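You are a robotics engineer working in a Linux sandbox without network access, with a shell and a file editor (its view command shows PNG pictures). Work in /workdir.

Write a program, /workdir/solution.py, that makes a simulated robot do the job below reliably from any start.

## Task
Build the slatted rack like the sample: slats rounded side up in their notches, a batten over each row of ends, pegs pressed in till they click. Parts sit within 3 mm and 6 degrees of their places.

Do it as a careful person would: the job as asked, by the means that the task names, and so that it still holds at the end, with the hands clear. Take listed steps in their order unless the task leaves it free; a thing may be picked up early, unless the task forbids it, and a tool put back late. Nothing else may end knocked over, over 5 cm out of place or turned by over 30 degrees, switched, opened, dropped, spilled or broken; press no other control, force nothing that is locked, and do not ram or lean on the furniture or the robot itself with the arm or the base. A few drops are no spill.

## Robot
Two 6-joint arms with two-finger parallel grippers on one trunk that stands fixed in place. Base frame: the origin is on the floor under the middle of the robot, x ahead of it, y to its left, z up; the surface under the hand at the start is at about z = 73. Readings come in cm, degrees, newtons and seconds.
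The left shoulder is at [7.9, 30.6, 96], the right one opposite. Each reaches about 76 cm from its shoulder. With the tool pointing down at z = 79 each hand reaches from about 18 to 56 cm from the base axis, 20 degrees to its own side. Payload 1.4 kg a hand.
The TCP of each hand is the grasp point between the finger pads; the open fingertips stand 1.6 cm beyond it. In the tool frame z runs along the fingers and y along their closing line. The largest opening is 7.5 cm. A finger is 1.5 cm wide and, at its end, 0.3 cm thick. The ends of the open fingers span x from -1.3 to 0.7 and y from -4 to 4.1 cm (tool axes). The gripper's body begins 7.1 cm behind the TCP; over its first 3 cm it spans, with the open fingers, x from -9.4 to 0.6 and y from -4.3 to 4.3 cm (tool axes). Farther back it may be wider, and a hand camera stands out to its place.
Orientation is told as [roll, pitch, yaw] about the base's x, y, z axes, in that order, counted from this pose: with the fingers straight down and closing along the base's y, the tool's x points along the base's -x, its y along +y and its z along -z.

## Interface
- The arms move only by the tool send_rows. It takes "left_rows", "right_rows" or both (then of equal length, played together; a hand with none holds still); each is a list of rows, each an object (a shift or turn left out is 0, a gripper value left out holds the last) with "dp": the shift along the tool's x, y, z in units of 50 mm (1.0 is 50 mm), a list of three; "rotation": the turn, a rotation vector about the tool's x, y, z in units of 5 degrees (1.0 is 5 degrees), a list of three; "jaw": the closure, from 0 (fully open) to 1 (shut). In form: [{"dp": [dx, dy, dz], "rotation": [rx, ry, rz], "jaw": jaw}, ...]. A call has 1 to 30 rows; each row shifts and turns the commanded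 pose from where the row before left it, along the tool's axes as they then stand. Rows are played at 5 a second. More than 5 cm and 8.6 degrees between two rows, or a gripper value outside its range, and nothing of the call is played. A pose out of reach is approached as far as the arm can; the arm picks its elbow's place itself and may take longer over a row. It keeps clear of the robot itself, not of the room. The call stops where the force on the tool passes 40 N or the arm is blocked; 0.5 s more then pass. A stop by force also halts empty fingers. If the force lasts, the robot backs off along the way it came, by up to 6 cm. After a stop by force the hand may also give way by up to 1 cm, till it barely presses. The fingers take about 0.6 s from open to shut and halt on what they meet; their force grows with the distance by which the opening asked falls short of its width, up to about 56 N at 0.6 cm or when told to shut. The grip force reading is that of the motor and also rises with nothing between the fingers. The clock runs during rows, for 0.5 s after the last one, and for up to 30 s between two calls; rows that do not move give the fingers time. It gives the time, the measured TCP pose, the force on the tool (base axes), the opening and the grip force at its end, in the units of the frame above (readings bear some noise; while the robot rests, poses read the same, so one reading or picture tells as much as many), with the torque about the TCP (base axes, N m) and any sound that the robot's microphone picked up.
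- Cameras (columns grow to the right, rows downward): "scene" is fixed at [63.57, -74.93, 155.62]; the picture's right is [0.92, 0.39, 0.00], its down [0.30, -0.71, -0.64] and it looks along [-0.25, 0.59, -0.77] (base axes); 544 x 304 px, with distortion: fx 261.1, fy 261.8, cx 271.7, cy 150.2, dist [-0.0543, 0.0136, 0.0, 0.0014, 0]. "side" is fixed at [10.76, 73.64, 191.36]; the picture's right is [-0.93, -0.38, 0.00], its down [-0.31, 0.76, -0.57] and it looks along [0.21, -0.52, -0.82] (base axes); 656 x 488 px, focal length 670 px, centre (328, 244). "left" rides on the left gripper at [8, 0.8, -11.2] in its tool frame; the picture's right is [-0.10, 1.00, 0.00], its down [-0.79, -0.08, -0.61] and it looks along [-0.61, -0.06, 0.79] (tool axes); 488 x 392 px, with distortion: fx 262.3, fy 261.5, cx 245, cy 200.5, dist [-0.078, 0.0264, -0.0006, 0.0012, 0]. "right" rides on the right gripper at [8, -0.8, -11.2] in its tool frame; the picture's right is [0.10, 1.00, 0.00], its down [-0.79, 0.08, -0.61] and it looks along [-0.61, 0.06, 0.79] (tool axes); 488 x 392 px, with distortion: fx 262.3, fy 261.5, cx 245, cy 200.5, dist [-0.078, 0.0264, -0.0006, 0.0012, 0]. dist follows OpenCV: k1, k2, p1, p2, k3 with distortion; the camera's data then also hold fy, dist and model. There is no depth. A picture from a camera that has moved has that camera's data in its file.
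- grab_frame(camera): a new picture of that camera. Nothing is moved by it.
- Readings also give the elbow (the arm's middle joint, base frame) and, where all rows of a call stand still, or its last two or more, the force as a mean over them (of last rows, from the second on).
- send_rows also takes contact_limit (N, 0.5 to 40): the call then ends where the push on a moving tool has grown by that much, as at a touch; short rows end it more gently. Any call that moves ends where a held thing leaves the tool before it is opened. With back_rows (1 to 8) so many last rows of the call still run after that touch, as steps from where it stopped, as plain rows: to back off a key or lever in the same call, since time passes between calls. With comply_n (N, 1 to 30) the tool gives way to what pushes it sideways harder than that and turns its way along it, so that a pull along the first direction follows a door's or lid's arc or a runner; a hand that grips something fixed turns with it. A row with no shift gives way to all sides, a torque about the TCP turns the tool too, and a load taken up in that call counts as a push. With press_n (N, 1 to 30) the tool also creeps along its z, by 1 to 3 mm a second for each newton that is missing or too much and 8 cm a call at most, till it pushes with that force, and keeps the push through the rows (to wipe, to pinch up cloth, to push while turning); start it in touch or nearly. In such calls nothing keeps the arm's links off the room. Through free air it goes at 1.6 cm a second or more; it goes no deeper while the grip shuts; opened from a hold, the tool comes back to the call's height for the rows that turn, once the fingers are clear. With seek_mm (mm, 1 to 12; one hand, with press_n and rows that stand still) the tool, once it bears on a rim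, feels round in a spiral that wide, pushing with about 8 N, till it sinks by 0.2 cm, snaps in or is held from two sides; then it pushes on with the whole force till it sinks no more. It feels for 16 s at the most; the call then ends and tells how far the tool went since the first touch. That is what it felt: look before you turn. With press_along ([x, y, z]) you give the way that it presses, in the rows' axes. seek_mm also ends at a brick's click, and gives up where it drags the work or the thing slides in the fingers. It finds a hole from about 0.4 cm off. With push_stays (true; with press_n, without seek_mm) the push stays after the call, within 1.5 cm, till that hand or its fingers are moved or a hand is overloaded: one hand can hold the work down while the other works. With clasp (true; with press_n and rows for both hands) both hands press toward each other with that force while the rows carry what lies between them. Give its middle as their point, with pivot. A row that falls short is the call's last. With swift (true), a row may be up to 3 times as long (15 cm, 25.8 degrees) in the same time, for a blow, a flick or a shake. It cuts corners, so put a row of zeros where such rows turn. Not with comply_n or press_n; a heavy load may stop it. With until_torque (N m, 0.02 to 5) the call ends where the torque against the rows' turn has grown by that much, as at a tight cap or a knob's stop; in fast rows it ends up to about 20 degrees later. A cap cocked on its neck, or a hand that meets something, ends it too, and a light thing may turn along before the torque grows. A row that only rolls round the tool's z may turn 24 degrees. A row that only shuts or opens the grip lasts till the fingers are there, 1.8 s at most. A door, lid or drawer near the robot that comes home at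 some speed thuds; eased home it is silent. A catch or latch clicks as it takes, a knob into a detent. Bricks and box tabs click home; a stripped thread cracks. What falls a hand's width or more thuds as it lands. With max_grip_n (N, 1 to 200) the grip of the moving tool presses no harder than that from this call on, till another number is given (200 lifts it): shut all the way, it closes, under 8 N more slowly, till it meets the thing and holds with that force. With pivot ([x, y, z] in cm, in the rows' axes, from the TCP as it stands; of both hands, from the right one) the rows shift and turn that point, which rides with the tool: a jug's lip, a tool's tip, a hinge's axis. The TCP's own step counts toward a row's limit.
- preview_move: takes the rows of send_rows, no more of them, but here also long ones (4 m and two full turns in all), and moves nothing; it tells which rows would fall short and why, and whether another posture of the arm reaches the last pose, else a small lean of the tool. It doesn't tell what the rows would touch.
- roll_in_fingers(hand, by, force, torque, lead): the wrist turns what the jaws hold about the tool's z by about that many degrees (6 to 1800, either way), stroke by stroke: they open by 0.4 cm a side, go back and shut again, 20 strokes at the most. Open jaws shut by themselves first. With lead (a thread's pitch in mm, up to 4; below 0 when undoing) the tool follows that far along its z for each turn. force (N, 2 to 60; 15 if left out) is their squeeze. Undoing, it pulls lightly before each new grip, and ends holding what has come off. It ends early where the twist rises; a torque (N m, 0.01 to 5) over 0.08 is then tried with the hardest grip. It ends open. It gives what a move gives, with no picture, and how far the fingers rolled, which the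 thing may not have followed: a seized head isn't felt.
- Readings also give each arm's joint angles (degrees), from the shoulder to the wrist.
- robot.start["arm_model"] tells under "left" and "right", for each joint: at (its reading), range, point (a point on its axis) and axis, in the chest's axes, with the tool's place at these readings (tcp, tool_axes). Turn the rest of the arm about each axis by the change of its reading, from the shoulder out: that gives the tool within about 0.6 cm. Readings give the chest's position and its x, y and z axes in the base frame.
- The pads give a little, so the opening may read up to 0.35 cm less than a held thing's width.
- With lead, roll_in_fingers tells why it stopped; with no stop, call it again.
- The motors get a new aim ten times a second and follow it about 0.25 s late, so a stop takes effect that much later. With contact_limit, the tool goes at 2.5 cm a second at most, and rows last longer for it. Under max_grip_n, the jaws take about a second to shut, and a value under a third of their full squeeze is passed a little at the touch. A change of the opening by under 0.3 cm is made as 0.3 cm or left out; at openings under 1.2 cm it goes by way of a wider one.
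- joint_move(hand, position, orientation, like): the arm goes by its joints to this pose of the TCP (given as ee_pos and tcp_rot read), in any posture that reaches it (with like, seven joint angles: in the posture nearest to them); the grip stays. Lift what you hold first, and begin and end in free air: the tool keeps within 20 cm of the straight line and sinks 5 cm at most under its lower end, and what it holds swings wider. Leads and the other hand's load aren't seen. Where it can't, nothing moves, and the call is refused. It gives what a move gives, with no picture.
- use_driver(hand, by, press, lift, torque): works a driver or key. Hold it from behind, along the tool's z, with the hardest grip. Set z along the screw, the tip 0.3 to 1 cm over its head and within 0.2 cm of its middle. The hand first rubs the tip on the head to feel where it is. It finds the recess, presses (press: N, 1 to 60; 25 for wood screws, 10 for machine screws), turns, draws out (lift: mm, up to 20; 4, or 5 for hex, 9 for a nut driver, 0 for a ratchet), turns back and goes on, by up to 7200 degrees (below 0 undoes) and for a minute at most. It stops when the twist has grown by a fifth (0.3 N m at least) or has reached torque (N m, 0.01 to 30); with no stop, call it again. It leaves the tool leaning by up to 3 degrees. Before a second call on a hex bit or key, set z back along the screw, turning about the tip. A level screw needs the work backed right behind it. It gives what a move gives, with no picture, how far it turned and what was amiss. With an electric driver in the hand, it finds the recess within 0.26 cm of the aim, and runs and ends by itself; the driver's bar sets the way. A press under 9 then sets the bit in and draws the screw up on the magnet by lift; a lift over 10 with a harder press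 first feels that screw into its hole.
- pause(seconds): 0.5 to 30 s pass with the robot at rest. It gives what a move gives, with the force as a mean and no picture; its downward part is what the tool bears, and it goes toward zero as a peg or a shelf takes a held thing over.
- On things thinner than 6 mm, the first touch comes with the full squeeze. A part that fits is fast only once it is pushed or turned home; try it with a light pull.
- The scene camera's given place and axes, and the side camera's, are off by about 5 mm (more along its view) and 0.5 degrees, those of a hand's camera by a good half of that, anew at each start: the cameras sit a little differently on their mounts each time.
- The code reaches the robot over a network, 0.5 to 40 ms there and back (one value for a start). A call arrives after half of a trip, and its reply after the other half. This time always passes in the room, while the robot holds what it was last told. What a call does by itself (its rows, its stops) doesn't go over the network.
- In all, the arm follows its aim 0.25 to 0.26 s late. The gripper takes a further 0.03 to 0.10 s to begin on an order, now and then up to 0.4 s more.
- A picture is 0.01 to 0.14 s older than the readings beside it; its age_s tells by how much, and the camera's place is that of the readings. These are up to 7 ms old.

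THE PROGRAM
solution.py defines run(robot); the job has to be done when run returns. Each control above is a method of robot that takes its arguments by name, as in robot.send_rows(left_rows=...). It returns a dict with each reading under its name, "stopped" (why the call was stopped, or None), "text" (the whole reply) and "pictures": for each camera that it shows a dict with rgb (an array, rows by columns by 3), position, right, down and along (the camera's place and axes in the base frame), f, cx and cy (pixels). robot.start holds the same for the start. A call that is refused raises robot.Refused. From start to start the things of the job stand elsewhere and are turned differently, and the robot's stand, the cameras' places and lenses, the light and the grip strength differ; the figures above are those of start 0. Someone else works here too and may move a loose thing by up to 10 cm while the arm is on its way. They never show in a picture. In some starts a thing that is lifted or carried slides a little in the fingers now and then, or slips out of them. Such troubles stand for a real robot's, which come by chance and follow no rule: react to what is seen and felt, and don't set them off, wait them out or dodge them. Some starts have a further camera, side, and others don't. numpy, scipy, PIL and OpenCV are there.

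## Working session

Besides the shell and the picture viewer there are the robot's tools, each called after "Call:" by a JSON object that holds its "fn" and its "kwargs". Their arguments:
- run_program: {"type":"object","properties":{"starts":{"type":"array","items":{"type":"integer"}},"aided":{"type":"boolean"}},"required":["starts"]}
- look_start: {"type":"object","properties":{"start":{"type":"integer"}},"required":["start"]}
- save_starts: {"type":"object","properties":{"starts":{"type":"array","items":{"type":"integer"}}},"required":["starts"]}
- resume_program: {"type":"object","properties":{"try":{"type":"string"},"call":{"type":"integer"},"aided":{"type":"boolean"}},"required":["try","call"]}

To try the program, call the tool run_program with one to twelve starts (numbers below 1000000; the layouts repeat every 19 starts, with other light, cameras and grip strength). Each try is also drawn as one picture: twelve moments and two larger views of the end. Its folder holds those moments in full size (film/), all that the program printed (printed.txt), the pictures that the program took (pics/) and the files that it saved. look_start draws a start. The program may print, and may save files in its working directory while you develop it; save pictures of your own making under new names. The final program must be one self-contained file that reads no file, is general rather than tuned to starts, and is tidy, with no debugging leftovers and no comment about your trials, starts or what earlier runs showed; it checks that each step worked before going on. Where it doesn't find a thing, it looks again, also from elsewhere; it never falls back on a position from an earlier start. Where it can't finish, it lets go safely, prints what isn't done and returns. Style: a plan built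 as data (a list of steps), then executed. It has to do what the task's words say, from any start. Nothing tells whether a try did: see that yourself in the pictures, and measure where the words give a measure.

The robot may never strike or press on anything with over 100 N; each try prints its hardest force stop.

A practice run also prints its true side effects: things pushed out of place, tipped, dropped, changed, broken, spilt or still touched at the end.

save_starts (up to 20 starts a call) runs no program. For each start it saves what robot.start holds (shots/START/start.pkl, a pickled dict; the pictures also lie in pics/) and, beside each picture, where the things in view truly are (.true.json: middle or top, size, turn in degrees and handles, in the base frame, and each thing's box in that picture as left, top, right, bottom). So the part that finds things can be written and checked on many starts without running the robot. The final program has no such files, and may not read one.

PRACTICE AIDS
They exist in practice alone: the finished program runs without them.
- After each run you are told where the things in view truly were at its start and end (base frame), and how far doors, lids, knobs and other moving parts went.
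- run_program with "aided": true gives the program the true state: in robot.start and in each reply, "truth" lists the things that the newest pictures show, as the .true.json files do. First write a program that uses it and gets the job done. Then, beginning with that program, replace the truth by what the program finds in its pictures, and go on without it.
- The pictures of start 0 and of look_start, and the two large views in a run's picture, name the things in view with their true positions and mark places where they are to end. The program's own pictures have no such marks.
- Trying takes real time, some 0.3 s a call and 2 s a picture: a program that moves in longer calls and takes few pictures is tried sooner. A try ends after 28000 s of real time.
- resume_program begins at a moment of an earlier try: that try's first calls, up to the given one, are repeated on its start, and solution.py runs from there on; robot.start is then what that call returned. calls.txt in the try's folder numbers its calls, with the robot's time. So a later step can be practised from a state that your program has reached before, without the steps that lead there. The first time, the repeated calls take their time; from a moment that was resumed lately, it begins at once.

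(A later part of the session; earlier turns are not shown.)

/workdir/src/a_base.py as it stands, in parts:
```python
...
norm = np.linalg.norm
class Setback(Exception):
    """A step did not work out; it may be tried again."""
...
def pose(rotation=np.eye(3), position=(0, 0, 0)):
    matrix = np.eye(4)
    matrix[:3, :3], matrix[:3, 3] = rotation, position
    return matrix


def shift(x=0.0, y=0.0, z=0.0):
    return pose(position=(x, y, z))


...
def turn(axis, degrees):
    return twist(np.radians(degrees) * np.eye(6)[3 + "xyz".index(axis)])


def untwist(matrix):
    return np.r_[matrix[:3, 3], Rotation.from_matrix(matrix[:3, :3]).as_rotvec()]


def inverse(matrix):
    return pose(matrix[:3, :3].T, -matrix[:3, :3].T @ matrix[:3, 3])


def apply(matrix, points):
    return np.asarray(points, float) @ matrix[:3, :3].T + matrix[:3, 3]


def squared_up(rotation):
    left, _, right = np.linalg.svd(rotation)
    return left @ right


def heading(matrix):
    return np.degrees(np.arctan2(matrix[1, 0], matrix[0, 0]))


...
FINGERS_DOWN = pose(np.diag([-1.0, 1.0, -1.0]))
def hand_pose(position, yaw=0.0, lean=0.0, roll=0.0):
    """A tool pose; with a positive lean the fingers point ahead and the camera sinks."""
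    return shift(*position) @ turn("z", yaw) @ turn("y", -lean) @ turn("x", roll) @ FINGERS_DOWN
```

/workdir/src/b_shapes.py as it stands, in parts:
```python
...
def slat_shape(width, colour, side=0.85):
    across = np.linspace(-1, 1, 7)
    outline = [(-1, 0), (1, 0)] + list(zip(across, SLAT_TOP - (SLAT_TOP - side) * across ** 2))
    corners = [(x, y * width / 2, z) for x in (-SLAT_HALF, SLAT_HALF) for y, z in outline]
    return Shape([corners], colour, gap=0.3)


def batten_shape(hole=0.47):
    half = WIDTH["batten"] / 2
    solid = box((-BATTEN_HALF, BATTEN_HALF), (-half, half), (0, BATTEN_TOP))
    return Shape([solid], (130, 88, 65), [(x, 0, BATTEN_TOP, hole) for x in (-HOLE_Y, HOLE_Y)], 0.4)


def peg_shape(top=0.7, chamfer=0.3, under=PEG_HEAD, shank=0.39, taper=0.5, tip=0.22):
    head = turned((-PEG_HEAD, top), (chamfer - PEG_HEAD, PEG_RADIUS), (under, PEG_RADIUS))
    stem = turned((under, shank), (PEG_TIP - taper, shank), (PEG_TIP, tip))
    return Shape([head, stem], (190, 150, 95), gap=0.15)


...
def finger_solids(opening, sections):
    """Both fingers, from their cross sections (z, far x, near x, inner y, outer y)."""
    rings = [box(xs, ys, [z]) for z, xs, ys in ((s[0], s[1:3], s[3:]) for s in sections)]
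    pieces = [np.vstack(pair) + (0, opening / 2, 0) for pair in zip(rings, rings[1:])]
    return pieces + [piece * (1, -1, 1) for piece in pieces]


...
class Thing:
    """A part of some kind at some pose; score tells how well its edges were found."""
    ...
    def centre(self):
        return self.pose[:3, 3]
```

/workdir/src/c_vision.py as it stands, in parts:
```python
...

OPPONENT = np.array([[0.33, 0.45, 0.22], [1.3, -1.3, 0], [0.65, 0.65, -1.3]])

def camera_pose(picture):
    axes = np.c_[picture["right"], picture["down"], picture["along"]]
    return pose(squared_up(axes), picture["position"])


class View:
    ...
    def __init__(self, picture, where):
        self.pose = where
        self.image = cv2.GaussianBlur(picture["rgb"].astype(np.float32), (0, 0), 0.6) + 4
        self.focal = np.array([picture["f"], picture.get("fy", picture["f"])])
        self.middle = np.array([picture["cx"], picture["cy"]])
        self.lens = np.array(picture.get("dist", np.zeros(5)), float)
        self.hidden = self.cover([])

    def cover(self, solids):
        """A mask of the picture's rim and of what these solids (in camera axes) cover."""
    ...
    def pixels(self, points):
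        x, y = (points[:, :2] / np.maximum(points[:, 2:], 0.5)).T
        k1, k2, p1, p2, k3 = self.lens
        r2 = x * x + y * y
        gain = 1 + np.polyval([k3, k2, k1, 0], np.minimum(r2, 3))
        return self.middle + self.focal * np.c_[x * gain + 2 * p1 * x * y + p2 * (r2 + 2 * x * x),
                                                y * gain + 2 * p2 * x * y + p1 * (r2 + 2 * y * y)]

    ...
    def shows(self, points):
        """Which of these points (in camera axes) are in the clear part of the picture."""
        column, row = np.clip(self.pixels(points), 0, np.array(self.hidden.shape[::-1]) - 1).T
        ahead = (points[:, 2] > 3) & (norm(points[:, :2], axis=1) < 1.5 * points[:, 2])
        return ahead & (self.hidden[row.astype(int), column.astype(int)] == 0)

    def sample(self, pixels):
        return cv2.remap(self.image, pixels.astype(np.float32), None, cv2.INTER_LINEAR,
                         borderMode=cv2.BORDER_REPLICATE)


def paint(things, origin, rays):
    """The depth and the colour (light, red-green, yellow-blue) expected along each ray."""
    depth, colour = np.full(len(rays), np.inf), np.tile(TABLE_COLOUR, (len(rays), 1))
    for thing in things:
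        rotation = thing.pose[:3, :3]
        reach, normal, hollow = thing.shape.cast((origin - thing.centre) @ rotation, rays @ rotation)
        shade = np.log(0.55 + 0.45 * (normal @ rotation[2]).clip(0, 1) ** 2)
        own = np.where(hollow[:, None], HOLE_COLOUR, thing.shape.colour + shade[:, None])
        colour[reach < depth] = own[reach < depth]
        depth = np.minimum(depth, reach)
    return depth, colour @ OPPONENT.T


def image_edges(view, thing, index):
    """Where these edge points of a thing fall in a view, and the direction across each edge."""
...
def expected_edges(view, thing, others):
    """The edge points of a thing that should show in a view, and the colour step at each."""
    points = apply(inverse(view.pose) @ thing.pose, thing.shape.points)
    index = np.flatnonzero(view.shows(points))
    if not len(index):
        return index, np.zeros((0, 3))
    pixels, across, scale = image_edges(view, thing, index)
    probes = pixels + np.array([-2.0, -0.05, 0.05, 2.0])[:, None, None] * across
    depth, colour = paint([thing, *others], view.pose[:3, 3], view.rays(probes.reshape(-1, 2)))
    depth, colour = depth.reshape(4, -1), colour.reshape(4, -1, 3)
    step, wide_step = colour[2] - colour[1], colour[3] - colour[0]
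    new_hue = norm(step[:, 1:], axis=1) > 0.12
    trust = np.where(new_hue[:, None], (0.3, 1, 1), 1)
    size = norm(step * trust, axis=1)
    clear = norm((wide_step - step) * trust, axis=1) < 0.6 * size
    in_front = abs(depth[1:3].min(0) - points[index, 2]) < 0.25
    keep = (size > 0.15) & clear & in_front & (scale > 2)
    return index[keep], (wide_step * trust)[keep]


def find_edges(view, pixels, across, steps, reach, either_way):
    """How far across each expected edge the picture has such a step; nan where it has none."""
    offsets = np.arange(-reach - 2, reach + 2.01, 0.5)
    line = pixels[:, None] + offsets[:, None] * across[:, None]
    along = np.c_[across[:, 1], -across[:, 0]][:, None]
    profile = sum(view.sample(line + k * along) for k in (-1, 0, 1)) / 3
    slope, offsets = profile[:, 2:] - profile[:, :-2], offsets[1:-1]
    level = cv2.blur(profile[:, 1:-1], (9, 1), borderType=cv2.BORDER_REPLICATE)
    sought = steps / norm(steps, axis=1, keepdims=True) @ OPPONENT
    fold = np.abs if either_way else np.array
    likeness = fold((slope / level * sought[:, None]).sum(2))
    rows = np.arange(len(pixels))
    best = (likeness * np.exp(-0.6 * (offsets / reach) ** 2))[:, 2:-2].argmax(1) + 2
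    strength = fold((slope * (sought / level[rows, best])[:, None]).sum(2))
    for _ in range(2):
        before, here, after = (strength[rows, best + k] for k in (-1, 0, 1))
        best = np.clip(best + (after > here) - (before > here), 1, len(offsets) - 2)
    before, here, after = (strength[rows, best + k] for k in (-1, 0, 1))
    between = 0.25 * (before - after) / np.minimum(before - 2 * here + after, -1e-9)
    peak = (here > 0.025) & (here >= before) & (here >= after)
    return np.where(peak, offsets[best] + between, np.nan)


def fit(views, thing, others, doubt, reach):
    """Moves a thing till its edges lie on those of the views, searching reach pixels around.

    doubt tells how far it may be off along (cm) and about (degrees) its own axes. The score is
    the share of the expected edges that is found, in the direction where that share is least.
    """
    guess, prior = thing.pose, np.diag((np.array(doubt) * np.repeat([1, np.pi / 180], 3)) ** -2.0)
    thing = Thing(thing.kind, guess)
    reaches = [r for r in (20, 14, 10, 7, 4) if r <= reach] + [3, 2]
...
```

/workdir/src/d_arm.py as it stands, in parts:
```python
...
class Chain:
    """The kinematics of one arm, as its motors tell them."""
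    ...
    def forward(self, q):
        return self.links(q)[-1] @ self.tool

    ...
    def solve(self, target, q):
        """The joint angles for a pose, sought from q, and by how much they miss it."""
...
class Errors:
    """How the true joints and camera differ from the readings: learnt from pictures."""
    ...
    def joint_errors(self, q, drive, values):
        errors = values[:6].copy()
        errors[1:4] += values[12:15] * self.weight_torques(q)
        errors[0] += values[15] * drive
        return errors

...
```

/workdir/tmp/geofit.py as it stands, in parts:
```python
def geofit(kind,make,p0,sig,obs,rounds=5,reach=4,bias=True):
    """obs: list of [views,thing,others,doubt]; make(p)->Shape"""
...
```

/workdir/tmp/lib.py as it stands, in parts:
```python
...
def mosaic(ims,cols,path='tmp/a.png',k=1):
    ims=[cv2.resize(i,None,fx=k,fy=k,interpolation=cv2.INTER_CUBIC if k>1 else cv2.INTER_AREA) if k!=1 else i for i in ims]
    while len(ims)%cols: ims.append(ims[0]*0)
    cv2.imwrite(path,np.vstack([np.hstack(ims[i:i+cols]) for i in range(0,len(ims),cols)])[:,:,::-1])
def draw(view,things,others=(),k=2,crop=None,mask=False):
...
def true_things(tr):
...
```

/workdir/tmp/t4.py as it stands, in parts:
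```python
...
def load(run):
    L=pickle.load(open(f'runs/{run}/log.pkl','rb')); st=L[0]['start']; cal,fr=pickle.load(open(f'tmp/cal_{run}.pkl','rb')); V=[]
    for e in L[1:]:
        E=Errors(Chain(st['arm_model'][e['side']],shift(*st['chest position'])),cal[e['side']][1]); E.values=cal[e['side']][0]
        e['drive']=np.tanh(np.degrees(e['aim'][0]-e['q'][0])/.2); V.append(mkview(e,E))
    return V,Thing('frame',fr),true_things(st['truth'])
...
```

```bash
cd /workdir && cat > tmp/t6.py <<'EOF'
exec(open('/workdir/tmp/t4.py').read().split("if __name__")[0]); exec(open('tmp/geofit.py').read())
found=pickle.load(open('tmp/found.pkl','rb')); O={k:[] for k in SHAPES}
for run,items in found.items():
    V,fr,TT=load(run); things=[Thing(*i) for i in items]; C=[]
    for v in V[4:8]+V[12:]:
        t=fit([v],fr,things[1:],(.3,.3,.3,1,1,1),4)
        if t.score>.6: v.pose=fr.pose@inverse(t.pose)@v.pose; C.append(v); O['frame'].append([[v],fr,things[1:],(.3,.3,.3,1,1,1)])
    for th in things[1:]:
        for v in C:
            X=apply(inverse(v.pose)@th.pose,th.shape.points); s=v.shows(X)
            if s.mean()>(.95 if th.kind=='peg' else .4) and norm(X[s],axis=1).min()<(30 if th.kind=='peg' else 24):
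                g=th.pose.copy()
                if th.kind!='peg': g=shift(*g[:2,3],fr.centre[2])@turn('z',heading(g))
                else: g[2,3]=fr.centre[2]+.95
                oth=[o for o in things if o is not th]; d=(1,1,.05,.2,6 if th.kind=='peg' else .2,5)
                t=fit([v],Thing(th.kind,g),oth,d,10)
                if t.score>.4:
                    g[:2,3]=t.centre[:2]; g=g@turn('z',heading(t.pose)-heading(g)) if th.kind!='peg' else g; O[th.kind].append([[v],Thing(th.kind,g),oth,d])
print({k:len(v) for k,v in O.items()})
import __main__ as M
def slat(kind,col):
    def mk(p):
        M.SLAT_HALF,M.SLAT_TOP=p[0],p[1]; return slat_shape(p[2],col,p[3])
    geofit(kind,mk,[9.3,1.2,WIDTH[kind],.85],[.05,.1,.1,.2],O[kind],3)
slat('green slat',(120,150,55)); slat('pale slat',(215,195,130))
def mkb(p):
    M.BATTEN_HALF,M.BATTEN_TOP,M.HOLE_Y=p[:3]; WIDTH['batten']=p[3]; return batten_shape(p[4])
geofit('batten',mkb,[17.6,1.1,16.3,2.4,.47],[.05,.1,.1,.1,.1],O['batten'],3)
def mkp(p):
    M.PEG_RADIUS,M.PEG_TIP=p[:2]; return peg_shape(*p[2:])
geofit('peg',mkp,[.9,3.5,.7,.3,.7,.39,.5,.22],[.05,.05,.2,.2,.2,.1,.3,.1],O['peg'],5)
ims=[]
for o in sorted(O['peg'],key=lambda o:norm(o[1].centre-o[0][0].pose[:3,3]))[:14]:
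    v=o[0][0]; c=v.pixels(apply(inverse(v.pose)@o[1].pose,[(1.4,0,0)]))[0].astype(int).clip(40,None); c[0]=min(c[0],440)
    ims.append(draw(v,[o[1]],o[2],3,(c[0]-40,c[1]-40,c[0]+40,c[1]+40))); print(round(o[1].score,2),round(np.degrees(np.arcsin(-o[1].pose[2,0])),1),end='; ')
mosaic(ims,7)
EOF
python3 tmp/t6.py
```

```text
{'frame': 36, 'batten': 18, 'peg': 1, 'green slat': 5, 'pale slat': 14, 'fingertips': 0}
green slat score [0.79 0.91 0.99] res 0.28 [9.314, 1.185, 2.04, 0.774]
green slat score [0.67 0.96 0.99] res 0.18 [9.317, 1.169, 2.046, 0.757]
green slat score [0.61 0.96 0.99] res 0.19 [9.319, 1.162, 2.047, 0.753]
  sd [0.046, 0.043, 0.01, 0.021]
pale slat score [0.55 0.64 0.88] res 0.39 [9.345, 1.198, 1.361, 0.81]
pale slat score [0.54 0.66 0.89] res 0.27 [9.354, 1.196, 1.39, 0.782]
pale slat score [0.59 0.74 0.91] res 0.24 [9.356, 1.188, 1.402, 0.767]
  sd [0.023, 0.027, 0.005, 0.017]
batten score [0.94 1.   1.  ] res 0.18 [17.598, 1.03, 16.304, 2.413, 0.457]
batten score [0.94 1.   1.  ] res 0.13 [17.596, 1.026, 16.303, 2.414, 0.455]
batten score [0.93 1.   1.  ] res 0.13 [17.596, 1.026, 16.304, 2.414, 0.455]
  sd [0.031, 0.009, 0.03, 0.004, 0.005]
peg score [0.5 0.5 0.5] res 0.35 [0.892, 3.502, 0.694, 0.239, 0.648, 0.446, 0.355, 0.212]
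peg score [0.64 0.64 0.64] res 0.24 [0.891, 3.503, 0.675, 0.237, 0.652, 0.473, 0.351, 0.22]
peg score [0.77 0.77 0.77] res 0.25 [0.89, 3.503, 0.656, 0.243, 0.657, 0.475, 0.324, 0.225]
peg score [0.77 0.77 0.77] res 0.23 [0.89, 3.503, 0.656, 0.247, 0.658, 0.474, 0.319, 0.226]
peg score [0.77 0.77 0.77] res 0.22 [0.89, 3.503, 0.656, 0.244, 0.657, 0.475, 0.331, 0.226]
  sd [0.016, 0.048, 0.106, 0.099, 0.077, 0.014, 0.063, 0.029]
0.77 12.0; 
```

View /workdir/tmp/a.png

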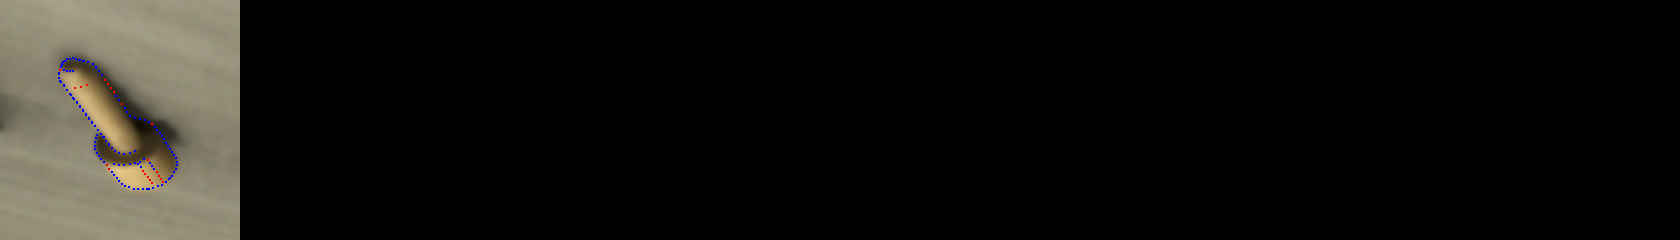

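```bash
cd /workdir && python3 - <<'EOF'
s=open('src/c_vision.py').read()
s=s.replace("""        self.image = cv2.GaussianBlur(picture["rgb"].astype(np.float32), (0, 0), 0.6) + 4
""","""        self.light = cv2.GaussianBlur((picture["rgb"].astype(np.float32) + 6) ** GAMMA, (0, 0), 0.6)
        self.image = self.light ** (1 / GAMMA)
""")
s=s.replace("return cv2.remap(self.image, pixels","return cv2.remap(self.light, pixels")
s=s.replace("peak = (here > 0.025)","peak = (here > 0.02 * GAMMA)")
s=s.replace("OPPONENT = np.array","GAMMA = 2.2\nOPPONENT = np.array")
s=s.replace("keep = (size > 0.15) & clear","keep = (new_hue | (size > 0.25)) & clear")
open('src/c_vision.py','w').write(s)
s=open('tmp/t6.py').read()
s=s.replace("found=pickle","GAMMA=float(sys.argv[1])\nfound=pickle")
s=s[:s.index("def mkp")]
open('tmp/t6.py','w').write(s)
EOF
for g in 1.0 2.2; do python3 tmp/t6.py $g | awk 'NR==1||NR%4==0'; done
```

```text
{'frame': 38, 'batten': 19, 'peg': 2, 'green slat': 5, 'pale slat': 14, 'fingertips': 0}
green slat score [0.54 0.92 0.99] res 0.17 [9.316, 1.157, 2.047, 0.753]
pale slat score [0.57 0.78 0.9 ] res 0.23 [9.353, 1.189, 1.398, 0.773]
batten score [0.93 1.   1.  ] res 0.13 [17.597, 1.025, 16.305, 2.414, 0.455]
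{'frame': 31, 'batten': 13, 'peg': 1, 'green slat': 5, 'pale slat': 9, 'fingertips': 0}
green slat score [0.54 0.66 0.92] res 0.15 [9.311, 1.208, 1.996, 0.862]
pale slat score [0.4  0.47 0.63] res 0.28 [9.319, 1.104, 1.344, 0.787]
batten score [0.95 1.   1.  ] res 0.12 [17.568, 1.097, 16.277, 2.391, 0.479]
```

```bash
cd /workdir && python3 - <<'EOF'
s=open('src/c_vision.py').read()
a=s.index("    step, wide_step = "); b=s.index("def find_edges")
s=s[:a]+'''    step = (colour[3] - colour[0]) @ OPPONENT.T
    new_hue = norm(step[:, 1:], axis=1) > 0.12
    sought = (step * np.where(new_hue[:, None], (0.3, 1, 1), 1)) @ OPPONENT
    light = np.exp(GAMMA * colour)
    response = (light / (light[0] + light[3]) * sought).sum(2)
    share = (response[2] - response[1]) / (response[3] - response[0] + 1e-9)
    in_front = abs(depth[1:3].min(0) - points[index, 2]) < 0.25
    keep = (new_hue | (abs(step[:, 0]) > 0.25)) & (0.6 < share) & (share < 1.6) & in_front
    keep &= scale > 2
    return index[keep], sought[keep] / norm(sought[keep], axis=1, keepdims=True)


'''+s[b:]
s=s.replace("    return depth, colour @ OPPONENT.T\n","    return depth, colour\n")
s=s.replace('"""The depth and the colour (light, red-green, yellow-blue) expected along each ray."""','"""The depth and the (logarithmic) colour expected along each ray."""')
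s=s.replace("    sought = steps / norm(steps, axis=1, keepdims=True) @ OPPONENT\n","")
s=s.replace("def find_edges(view, pixels, across, steps, reach, either_way):","def find_edges(view, pixels, across, sought, reach, either_way):")
s=s.replace("peak = (here > 0.02 * GAMMA)","peak = (here > 0.03)")
open('src/c_vision.py','w').write(s)
s=open('tmp/t6.py').read()
s+='''
ims=[]
for o in sorted(O['pale slat'],key=lambda o:o[1].score)[:6]:
    v=o[0][0]; X=apply(inverse(v.pose)@o[1].pose,o[1].shape.points); c=v.pixels(X[v.shows(X)]).mean(0).astype(int).clip(80,400)
    ims.append(draw(v,[o[1]],o[2],3,(c[0]-80,c[1]-80,c[0]+80,c[1]+80))); print(round(o[1].score,2),end='; ')
mosaic(ims,3)
'''
open('tmp/t6.py','w').write(s)
EOF
python3 tmp/t6.py 2.2 | awk 'NR==1||NR%4==0||NR==14'
```

```text
{'frame': 31, 'batten': 13, 'peg': 1, 'green slat': 5, 'pale slat': 9, 'fingertips': 0}
green slat score [0.53 0.66 0.93] res 0.14 [9.308, 1.21, 1.996, 0.863]
pale slat score [0.41 0.47 0.61] res 0.27 [9.317, 1.101, 1.353, 0.786]
batten score [0.94 1.   1.  ] res 0.12 [17.567, 1.097, 16.276, 2.391, 0.479]
0.4; 0.42; 0.44; 0.44; 0.47; 0.47; 
```

View /workdir/tmp/a.png

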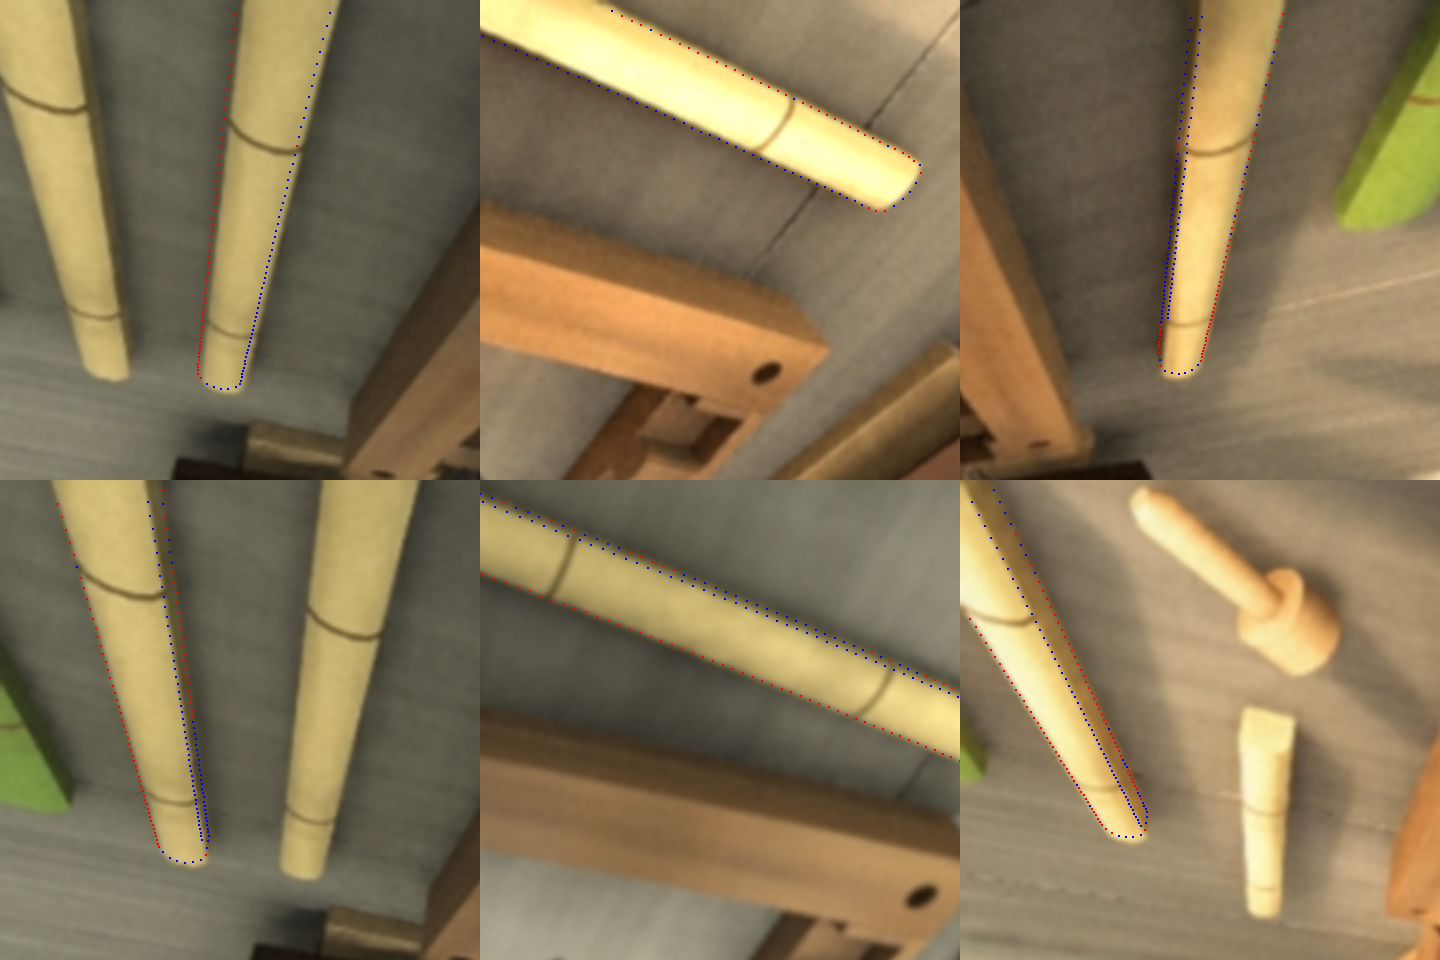

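```bash
cd /workdir && cat >> tmp/t6.py <<'EOF'
for o in sorted(O['pale slat'],key=lambda o:o[1].score)[0:4:3]:
    v=o[0][0]; idx,S=expected_edges(v,o[1],o[2]); px,ac,_=image_edges(v,o[1],idx); off=find_edges(v,px,ac,S,2,False)
    bad=np.flatnonzero(~(abs(off)<.9)); i=bad[len(bad)//3]; print(); print(px[i],ac[i],S[i],off[bad][::6])
    P=v.sample((px[i]+np.arange(-4,4.1,1)[:,None]*ac[i])[None])[0]; print((P**(1/GAMMA)).round().T); print(np.diff(P@(S[i]/P.mean(0))))
EOF
python3 tmp/t6.py 2.2 | tail -13
```

```text
  sd [0.032, 0.011, 0.031, 0.005, 0.007]
0.4; 0.42; 0.44; 0.44; 0.47; 0.47; 
[ 93.81 102.72] [0.99 0.1 ] [ 0.57  0.27 -0.78] [-2.43   nan   nan   nan   nan   nan   nan   nan   nan   nan]
[[ 98.  96.  94.  92.  93. 111. 143. 161. 168.]
 [ 94.  93.  91.  90.  89. 103. 131. 145. 150.]
 [ 80.  78.  76.  73.  69.  73.  90.  96.  96.]]
[0.01 0.02 0.03 0.08 0.12 0.15 0.2  0.15]

[ 52.29 120.88] [ 0.96 -0.28] [ 0.58  0.29 -0.76] [-1.05 -1.3  -1.51 -2.    1.19   nan   nan   nan   nan   nan   nan   nan   nan]
[[135. 134. 133. 133. 146. 175. 198. 205. 206.]
 [132. 131. 129. 128. 137. 161. 179. 183. 184.]
 [113. 112. 109. 104. 104. 116. 124. 122. 120.]]
[0.   0.02 0.07 0.11 0.15 0.16 0.11 0.05]
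```

```bash
cd /workdir && python3 - <<'EOF'
s=open('src/c_vision.py').read()
s=s.replace("""        self.light = cv2.GaussianBlur((picture["rgb"].astype(np.float32) + 6) ** GAMMA, (0, 0), 0.6)
        self.image = self.light ** (1 / GAMMA)
""","""        rgb = picture["rgb"].astype(np.float32) + 4
        self.layers = cv2.GaussianBlur(np.dstack([rgb, (rgb @ LUMA) ** GAMMA]), (0, 0), 0.6)
        self.image = self.layers[..., :3]
""")
s=s.replace("return cv2.remap(self.light, pixels","return cv2.remap(self.layers, pixels")
s=s.replace("GAMMA = 2.2\n","GAMMA, LUMA = 2.2, np.float32([0.3, 0.59, 0.11])\n")
s=s.replace("shade = np.log(0.55 + 0.45 * (normal @ rotation[2]).clip(0, 1) ** 2)","shade = np.log(0.55 + 0.6 * (normal @ rotation[2]).clip(0, 0.75))")
a=s.index("    step = (colour[3]"); b=s.index("def fit(")
s=s[:a]+'''    step = (colour[3] - colour[0]) @ OPPONENT.T
    hues = norm(np.diff(colour, axis=0) @ OPPONENT[1:].T, axis=2)
    light = np.exp(GAMMA * colour @ LUMA)
    jumps = abs(np.diff(light, axis=0)) / light.max(0)
    alone = (jumps[0] + jumps[2] < np.maximum(jumps[1], 0.3)) & (hues[0] + hues[2] < hues[1] + 0.35)
    new_hue = norm(step[:, 1:], axis=1) > 0.12
    plain = (new_hue & (hues[1] > 0.1)) | ((jumps[1] > 0.45) & (new_hue | (abs(step[:, 0]) > 0.2)))
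    in_front = abs(depth[1:3].min(0) - points[index, 2]) < 0.25
    keep = plain & alone & in_front & (scale > 2)
    return index[keep], (step * np.where(new_hue[:, None], (0.3, 1, 1), 1))[keep]


def summit(curves, weights):
    """The place (in samples, with its fraction) and height of each curve's best local peak."""
    before, here, after = curves[:, :-2], curves[:, 1:-1], curves[:, 2:]
    heights = here * (here >= before) * (here >= after)
    rows, best = np.arange(len(curves)), (heights * weights[..., 1:-1]).argmax(1)
    fraction = (before - after) / np.minimum(before - 2 * here + after, -1e-9) / 2
    return best + 1 + fraction[rows, best].clip(-1, 1), (heights * (weights[..., 1:-1] > 0))[rows, best]


def find_edges(view, pixels, across, steps, reach, either_way):
    """How far across each expected edge the picture has such a step; nan where it has none.

    Colour picks the edge; brightness, which is sharper, places it wherever it changes too.
    """
    offsets = np.arange(-reach - 2, reach + 2.01, 0.5)
    line = pixels[:, None] + offsets[:, None] * across[:, None]
    along = np.c_[across[:, 1], -across[:, 0]][:, None]
    profile = sum(view.sample(line + k * along) for k in (-1, 0, 1)) / 3
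    slope, offsets = profile[:, 2:] - profile[:, :-2], offsets[1:-1]
    level = cv2.blur(profile[:, 1:-1], (9, 1), borderType=cv2.BORDER_REPLICATE)
    sought = steps / norm(steps, axis=1, keepdims=True) @ OPPONENT
    likeness = (slope[..., :3] / level[..., :3] * sought[:, None]).sum(2)
    place, height = summit(abs(likeness) if either_way else likeness,
                           np.exp(-0.6 * (offsets / reach) ** 2))
    polarity = np.where(steps[:, 1:].any(1)[:, None], np.sign(slope[..., 3]), np.sign(steps[:, :1]))
    contrast = slope[..., 3] * polarity / level[np.arange(len(place)), place.astype(int), 3:]
    apart = np.arange(len(offsets)) - place[:, None]
    sharp_place, sharpness = summit(contrast, (1 - (apart / 4.5) ** 2).clip(0))
    found = offsets[0] + np.where(sharpness > 0.1, sharp_place, place) / 2
    return np.where(height > 0.02, found, np.nan)


'''+s[b:]
s=s.replace("    return index[keep], (step * np.where(new_hue[:, None], (0.3, 1, 1), 1))[keep]","    return index[keep], (step * np.where(new_hue[:, None], (0.3, 1, 1), (1, 0, 0)))[keep]")
open('src/c_vision.py','w').write(s)
s=open('tmp/t6.py').read()
s=s[:s.index("for o in sorted(O['pale slat'],key=lambda o:o[1].score)[0:4:3]")]
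s+='''
print(np.percentile([fit(o[0],o[1],o[2],o[3],4).score for o in O['frame']],[10,50,90]))
'''
open('tmp/t6.py','w').write(s)
EOF
python3 tmp/t6.py 2.2 | awk 'NR==1||NR%4==0||NR>=14'; python3 tmp/t4.py 008_start1 008_start2 008_start6 008_start9 008_start14
```

```text
{'frame': 31, 'batten': 12, 'peg': 2, 'green slat': 5, 'pale slat': 15, 'fingertips': 0}
green slat score [0.77 0.91 0.95] res 0.19 [9.305, 1.196, 1.983, 0.875]
pale slat score [0.66 0.83 1.  ] res 0.11 [9.335, 1.189, 1.304, 0.837]
batten score [0.61 0.96 1.  ] res 0.17 [17.603, 1.099, 16.316, 2.365, 0.479]
0.6; 0.62; 0.71; 0.72; 0.78; 0.79; [0.64 0.75 0.87]
008_start1
   green slat 60.9 27.4 0 score 0.48 [61.22 27.35 72.63] err 0.0 LOW
   pale slat 54.3 -52.1 0 score 0.38 [ 55.07 -50.84  72.98] err 7.3 FALSE
   peg 36.6 -24.2 0 score 0.71 [ 36.49 -23.87  73.97] err 10.0 FALSE
  found 16 time 6.1 [0.98 0.92 0.48 0.66 0.82 0.96 0.94 0.92 0.91 0.98 1.   0.85 0.62 0.71 0.58]
008_start2
   green slat 77.4 14.2 -18 score 0.32 [75.5  14.27 73.12] err 29.8 FALSE
   pale slat 49.5 -50.6 0 score 0.31 [ 49.01 -49.57  73.27] err 22.5 FALSE
   pale slat 33.3 -31.1 -90 score 0.31 [ 33.55 -30.49  73.4 ] err 18.4 FALSE
   peg 30.2 -23.4 0 score 0.61 [ 30.45 -23.39  74.28] err 6.3 FALSE
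   peg 30.2 -38.0 0 score 0.49 [ 30.55 -37.18  74.27] err 6.7 FALSE
  found 16 time 6.3 [0.99 0.91 0.74 0.96 0.92 1.   0.96 0.93 0.91 1.   0.99 0.58 0.76 0.7  0.91]
008_start6
   green slat 48.9 21.7 -6 score 0.50 [48.93 21.41 72.74] err 0.3 LOW
   pale slat 67.5 -27.8 -3 score 0.48 [ 66.63 -28.09  72.9 ] err 0.1 LOW
   peg 36.6 -29.0 0 score 0.50 [ 36.53 -28.71  73.93] err 12.5 FALSE
  found 15 time 7.3 [0.99 1.   0.84 0.97 0.5  1.   0.79 0.91 0.72 0.93 0.48 1.   0.69 0.66]
008_start9
   pale slat 39.9 -23.6 0 score 0.35 [ 40.29 -23.72  72.96] err 10.0 FALSE
   pale slat 34.5 -31.7 -90 score 0.35 [ 34.41 -31.09  73.05] err 17.2 FALSE
   peg 31.2 -24.0 0 score 0.34 [ 31.48 -23.59  73.87] err 6.6 FALSE
  found 16 time 6.5 [0.9  1.   0.92 0.78 0.96 1.   0.78 0.93 0.67 0.63 0.81 0.93 0.74 0.93 0.76]
008_start14
   batten 36.6 -21.4 86 score 1.00 [ 37.47 -21.46  72.72] err 21.6 FALSE
   pale slat 36.6 -31.4 -90 score 0.31 [ 36.36 -30.78  72.84] err 15.6 FALSE
   pale slat 33.0 -29.6 -90 score 0.39 [ 33.22 -29.8   72.41] err 18.5 FALSE
   pale slat 52.2 39.1 -15 score 0.39 [51.81 39.25 72.68] err 2.0 FALSE
   peg 33.4 -38.4 0 score 0.40 [ 33.89 -38.51  73.55] err 8.3 FALSE
   peg 33.2 -24.0 105 score 0.34 [ 32.97 -24.54  73.69] err 2.6 FALSE
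  found 16 time 6.6 [0.94 0.96 0.81 0.88 0.92 1.   0.93 0.89 0.97 1.   1.   0.74 0.82 0.86 0.9 ]
```

```bash
cd /workdir && cat > tmp/t7.py <<'EOF'
exec(open('/workdir/tmp/t4.py').read().split("if __name__")[0])
# top-down charts for several starts from the survey views, to see the neighbourhood of the frame
ims=[]
for run in ('008_start1','008_start9','008_start14'):
    V,fr,TT=load(run); 
    ims+= [np.clip(V[i].image,0,255).astype(np.uint8)[60:330] for i in (6,14,9)]
mosaic(ims,3)
EOF
python3 tmp/t7.py
```

```text
(no output)
```

View /workdir/tmp/a.png

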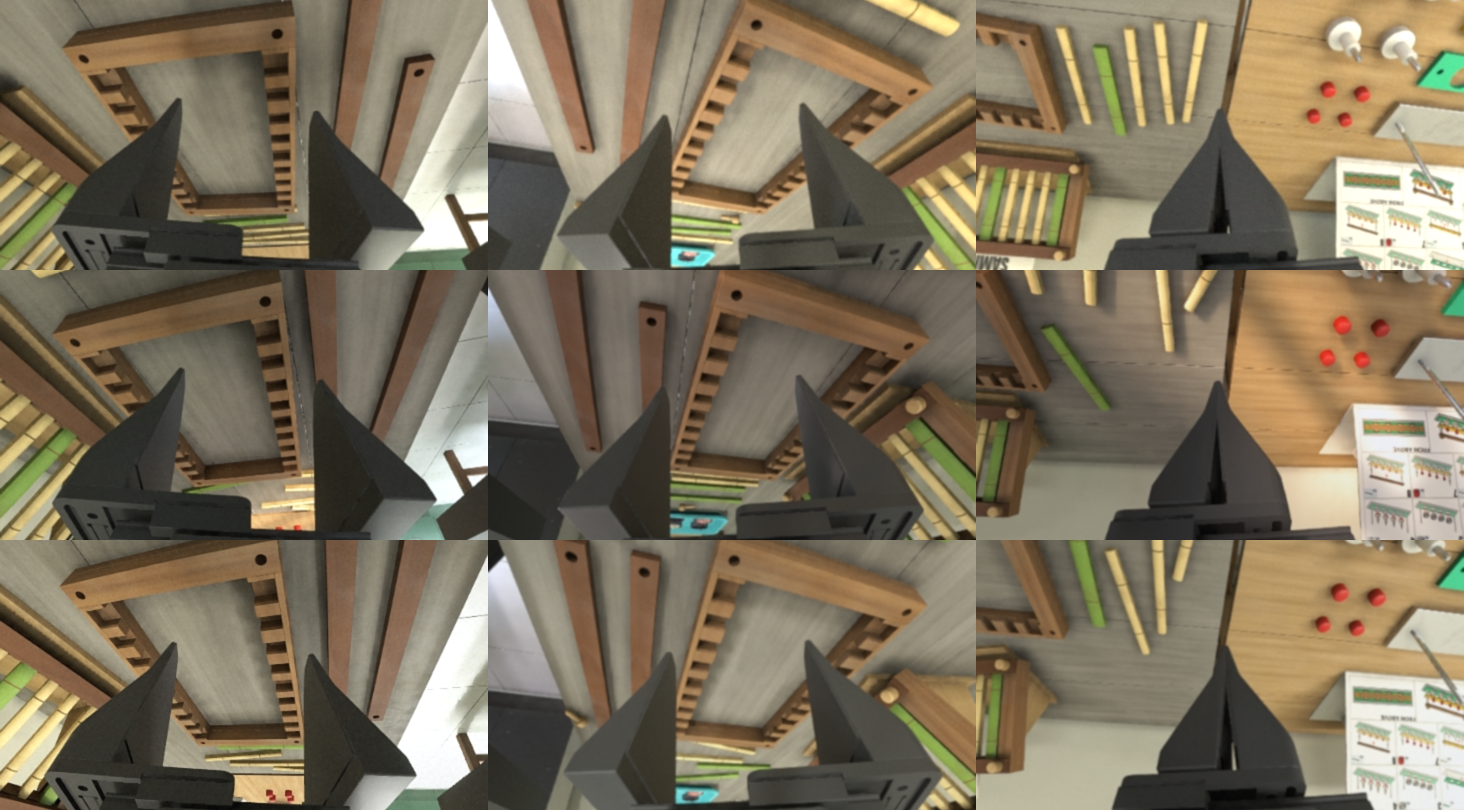

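```bash
cd /workdir && cat >> src/d_arm.py <<'EOF'

FRICTION = np.radians([0.22, 0.75, 0.5, 0.4, 0.4, 0.35])
STIFFNESS = np.array([8000, 8000, 8000, 1000, 1000, 1000])       # N cm per radian


class Arm:
    """One arm: its readings (q), its commanded joint angles (aim) and what it holds (load)."""

    def __init__(self, robot, side):
        start = robot.start
        self.robot, self.side, self.sign = robot, side, 1 if side == "left" else -1
        chest = pose(squared_up(np.array(start["chest axes"]).T), start["chest position"])
        self.chain = Chain(start["arm_model"][side], chest)
        self.q = self.chain.home
        self.read(start)
        mount = inverse(self.chain.forward(self.q)) @ camera_pose(start["pictures"][side])
        self.errors = Errors(self.chain, mount)
        self.aim, self.aim_known, self.load = self.q, False, None

    def read(self, reply):
        angles = Rotation.from_euler("xyz", reply[f"{self.side}_tcp_rot"], degrees=True)
        tool = pose(angles.as_matrix(), reply[f"{self.side}_ee_pos"]) @ FINGERS_DOWN
        self.q = self.chain.solve(tool, self.q)[0]
        self.opening, self.reply = reply[f"{self.side}_opening"], reply

    @property
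    def drive(self):
        return np.tanh((self.aim[0] - self.q[0]) / FRICTION[0])

    @property
    def tool(self):
        return self.errors.tool(self.q, self.drive)

    def joints_for(self, target):
        """The readings at which the tool is truly at a pose, or None if it is out of reach."""
        offset = target[:3, 3] - self.chain.points[0]
        if norm(offset[:2]) > 78:
            return None
        bearing = np.arctan2(offset[1], offset[0])
        ahead = target @ FINGERS_DOWN
        roll = (bearing - np.arctan2(-ahead[0, 1], ahead[1, 1]) + np.pi) % (2 * np.pi) - np.pi
        q, miss = self.chain.solve(target, np.array([bearing, 0.5, 1.6, 0.8, np.pi / 2, roll]))
        q = q - self.errors.joint_errors(q, 0, self.errors.values)
        return q if miss < 0.02 and self.slack(q) > 0 else None

    def slack(self, q):
        """How many degrees the joints are from their limits and the elbow from being straight."""
        low, high = self.chain.limits
        return np.degrees(min(*(q - low), *(high - q), (q[2] - 0.27) / 2)) - 3

    def play(self, aims, opening=None, rest=0, pace=1.0, **options):
        """Takes the command through these joint angles; a stop of the arm is a setback."""
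        rows, last = [], self.aim
        for aim in aims:
            for count in itertools.count(1):
                poses = [self.chain.forward(q) for q in np.linspace(last, aim, count + 1)]
                steps = np.array([untwist(inverse(a) @ b) for a, b in zip(poses, poses[1:])])
                if (norm(steps.reshape(-1, 2, 3), axis=2) < np.array([4, 0.14]) * pace).all():
                    break
            rows += [{"dp": list(s[:3] / 5), "rotation": list(np.degrees(s[3:]) / 5)} for s in steps]
            last = aim
        rows += [{"dp": [0, 0, 0]} for _ in range(rest)]
        if opening is not None:
            rows[0]["jaw"] = float(np.clip(1 - opening / FULL_OPENING, 0, 1))
        for i in range(0, len(rows), 30):
            self.read(self.robot.send_rows(**{f"{self.side}_rows": rows[i:i + 30]}, **options))
            if self.reply["stopped"] or "out of reach" in self.reply["text"]:
                self.aim, self.aim_known = self.q, False
                raise Setback(f"{self.side} arm stopped: {self.reply['stopped'] or 'out of reach'}")
        self.aim = last

    def find_aim(self):
        """Sets the command anew where the arm stands, so that it is known again."""
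        tool = self.chain.forward(self.q)
        angles = Rotation.from_matrix((tool @ FINGERS_DOWN)[:3, :3]).as_euler("xyz", degrees=True)
        self.aim, self.aim_known = self.q, True
        self.read(self.robot.joint_move(hand=self.side, position=list(tool[:3, 3]),
                                        orientation=list(angles),
                                        like=self.reply[f"{self.side}_joint angles"]))

    def look(self):
        picture = self.robot.grab_frame(camera=self.side)["pictures"][self.side]
        self.q = self.chain.solve(camera_pose(picture) @ inverse(self.errors.given_mount), self.q)[0]
        return Sight(self, picture)


class Sight(View):
    """A hand camera's view, with the readings that it was taken at."""

    def __init__(self, arm, picture):
        super().__init__(picture, None)
        self.arm, self.q, self.drive, self.opening = arm, arm.q, arm.drive, arm.opening
        self.place()

    def place(self):
        self.tool, mount = self.arm.errors.tool(self.q, self.drive), self.arm.errors.mount()
        self.pose = self.tool @ mount
        hand = finger_solids(self.opening, FINGER) + [PALM]
        self.hidden = self.cover([apply(inverse(mount), solid) for solid in hand])

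EOF
cat > tmp/t8.py <<'EOF'
exec(open('/workdir/tmp/lib.py').read())
for s in range(19):
    st=pickle.load(open(f'shots/{s}/start.pkl','rb'))
    class R: start=st
    A={h:Arm(R,h) for h in('right','left')}; th={}
    for f in glob.glob(f'shots/{s}/pics/*.true.json'):
        for t in json.load(open(f))['things']: th[(t['name'],tuple(t['centre']))]=t
    TT=true_things(th.values()); D=shift(float(sys.argv[1]))
    for t in TT: t.pose=D@t.pose
    F=[t for t in TT if t.kind=='frame'][0].pose
    def sl(a,T):
        q=a.joints_for(T); return -9 if q is None else a.slack(q)
    out=[]
    slots={k:[i for i,p in enumerate(PATTERN) if p==k] for k in set(PATTERN)}; worst=[]
    for k,I in slots.items():
        for i,t in zip(I,sorted([t for t in TT if t.kind==k],key=lambda t:t.centre[1])):
            best=max((min(sl(a,t.pose@fl@g),sl(a,F@shift(0,NOTCH_Y[i],2.5)@g),8)-.03*abs(l-22)-.3*abs(o+4),a.side[0],o,l) for a in A.values() if a.sign*t.centre[1]>0 for fl in ([np.eye(4)] if abs(heading(t.pose))<55 else [np.eye(4),turn('z',180)]) for o in(-4,-7) for l in(12,22,32,42) for g in [hand_pose((o,0,1.6),0,l)])
            if best[0]<7.5: worst.append((i,round(best[0]),*best[1:]))
    far=[max([x for x in np.arange(8.6,-9,-1) if max(sl(a,F@shift(x,0,3)@turn('z',-90*a.sign)@hand_pose((-10.5,0,1.7),0,l)) for l in(10,20,30))>2]+[-99]) for a in A.values()]
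    peg=[max(sl(a,F@hand_pose((8.6-1,16.3*a.sign,7),y,50)) for y in(-40,-20,0,20,40)) for a in A.values()]
    push=[max(sl(a,F@hand_pose((6.2,11.7*a.sign,4.6),y,40)) for y in(-30,-15,0,15,30)) for a in A.values()]
    print(s,F[:2,3],'slats',worst,'batten',np.array(far),'peg',np.round(peg),'push',np.round(push))
EOF
python3 tmp/t8.py 1.5
```

```text
0 [52.3 -6.6] slats [] batten [5.6 4.6] peg [39. 36.] push [35. 28.]
1 [59.8  1.2] slats [] batten [ -0.4 -99. ] peg [28. 20.] push [18. 11.]
2 [53.  0.] slats [] batten [4.6 4.6] peg [37. 37.] push [31. 31.]
3 [54.2 -4.2] slats [] batten [3.6 2.6] peg [36. 33.] push [31. 25.]
4 [58.3 -9.3] slats [(3, 5, 'l', -7, 42), (5, 7, 'l', -4, 42), (4, 7, 'r', -4, 42)] batten [ 0.6 -3.4] peg [31. 21.] push [25.  5.]
5 [56.6 -1.4] slats [] batten [0.6 1.6] peg [30. 31.] push [24. 24.]
6 [58. -5.] slats [(3, 7, 'l', -4, 42), (0, 7, 'r', -4, 42)] batten [ 0.6 -1.4] peg [30. 25.] push [24. 15.]
7 [53.   2.7] slats [(5, -9, 'l', -4, 22)] batten [3.6 5.6] peg [35. 39.] push [28. 33.]
8 [ 50.3 -10.6] slats [(3, 7, 'l', -4, 42)] batten [7.6 4.6] peg [43. 36.] push [39. 28.]
9 [54.8 -1.5] slats [] batten [  4.6 -99. ] peg [36. 32.] push [30. 25.]
10 [48.4  4.5] slats [] batten [7.6 8.6] peg [42. 46.] push [35. 41.]
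11 [57.5  3.9] slats [(6, 7, 'l', -4, 42)] batten [ -0.4 -99. ] peg [28. 29.] push [19. 23.]
12 [58.  0.] slats [(7, -9, 'l', -4, 22)] batten [-0.4 -0.4] peg [28. 28.] push [20. 20.]
13 [58. -5.] slats [(3, 7, 'l', -4, 42), (7, 7, 'l', -4, 42)] batten [ 0.6 -1.4] peg [30. 25.] push [24. 15.]
14 [53.3  3.8] slats [] batten [3.6 4.6] peg [35. 37.] push [28. 32.]
15 [58.3 -5.4] slats [(3, 7, 'l', -4, 42)] batten [  1.6 -99. ] peg [31. 22.] push [25. 11.]
16 [50.5 -4.9] slats [] batten [  8.6 -99. ] peg [43. 38.] push [39. 31.]
17 [47.6  8.4] slats [] batten [  8.6 -99. ] peg [42. 47.] push [35. 43.]
18 [53.7  0.8] slats [] batten [  5.6 -99. ] peg [38. 33.] push [31. 28.]
```

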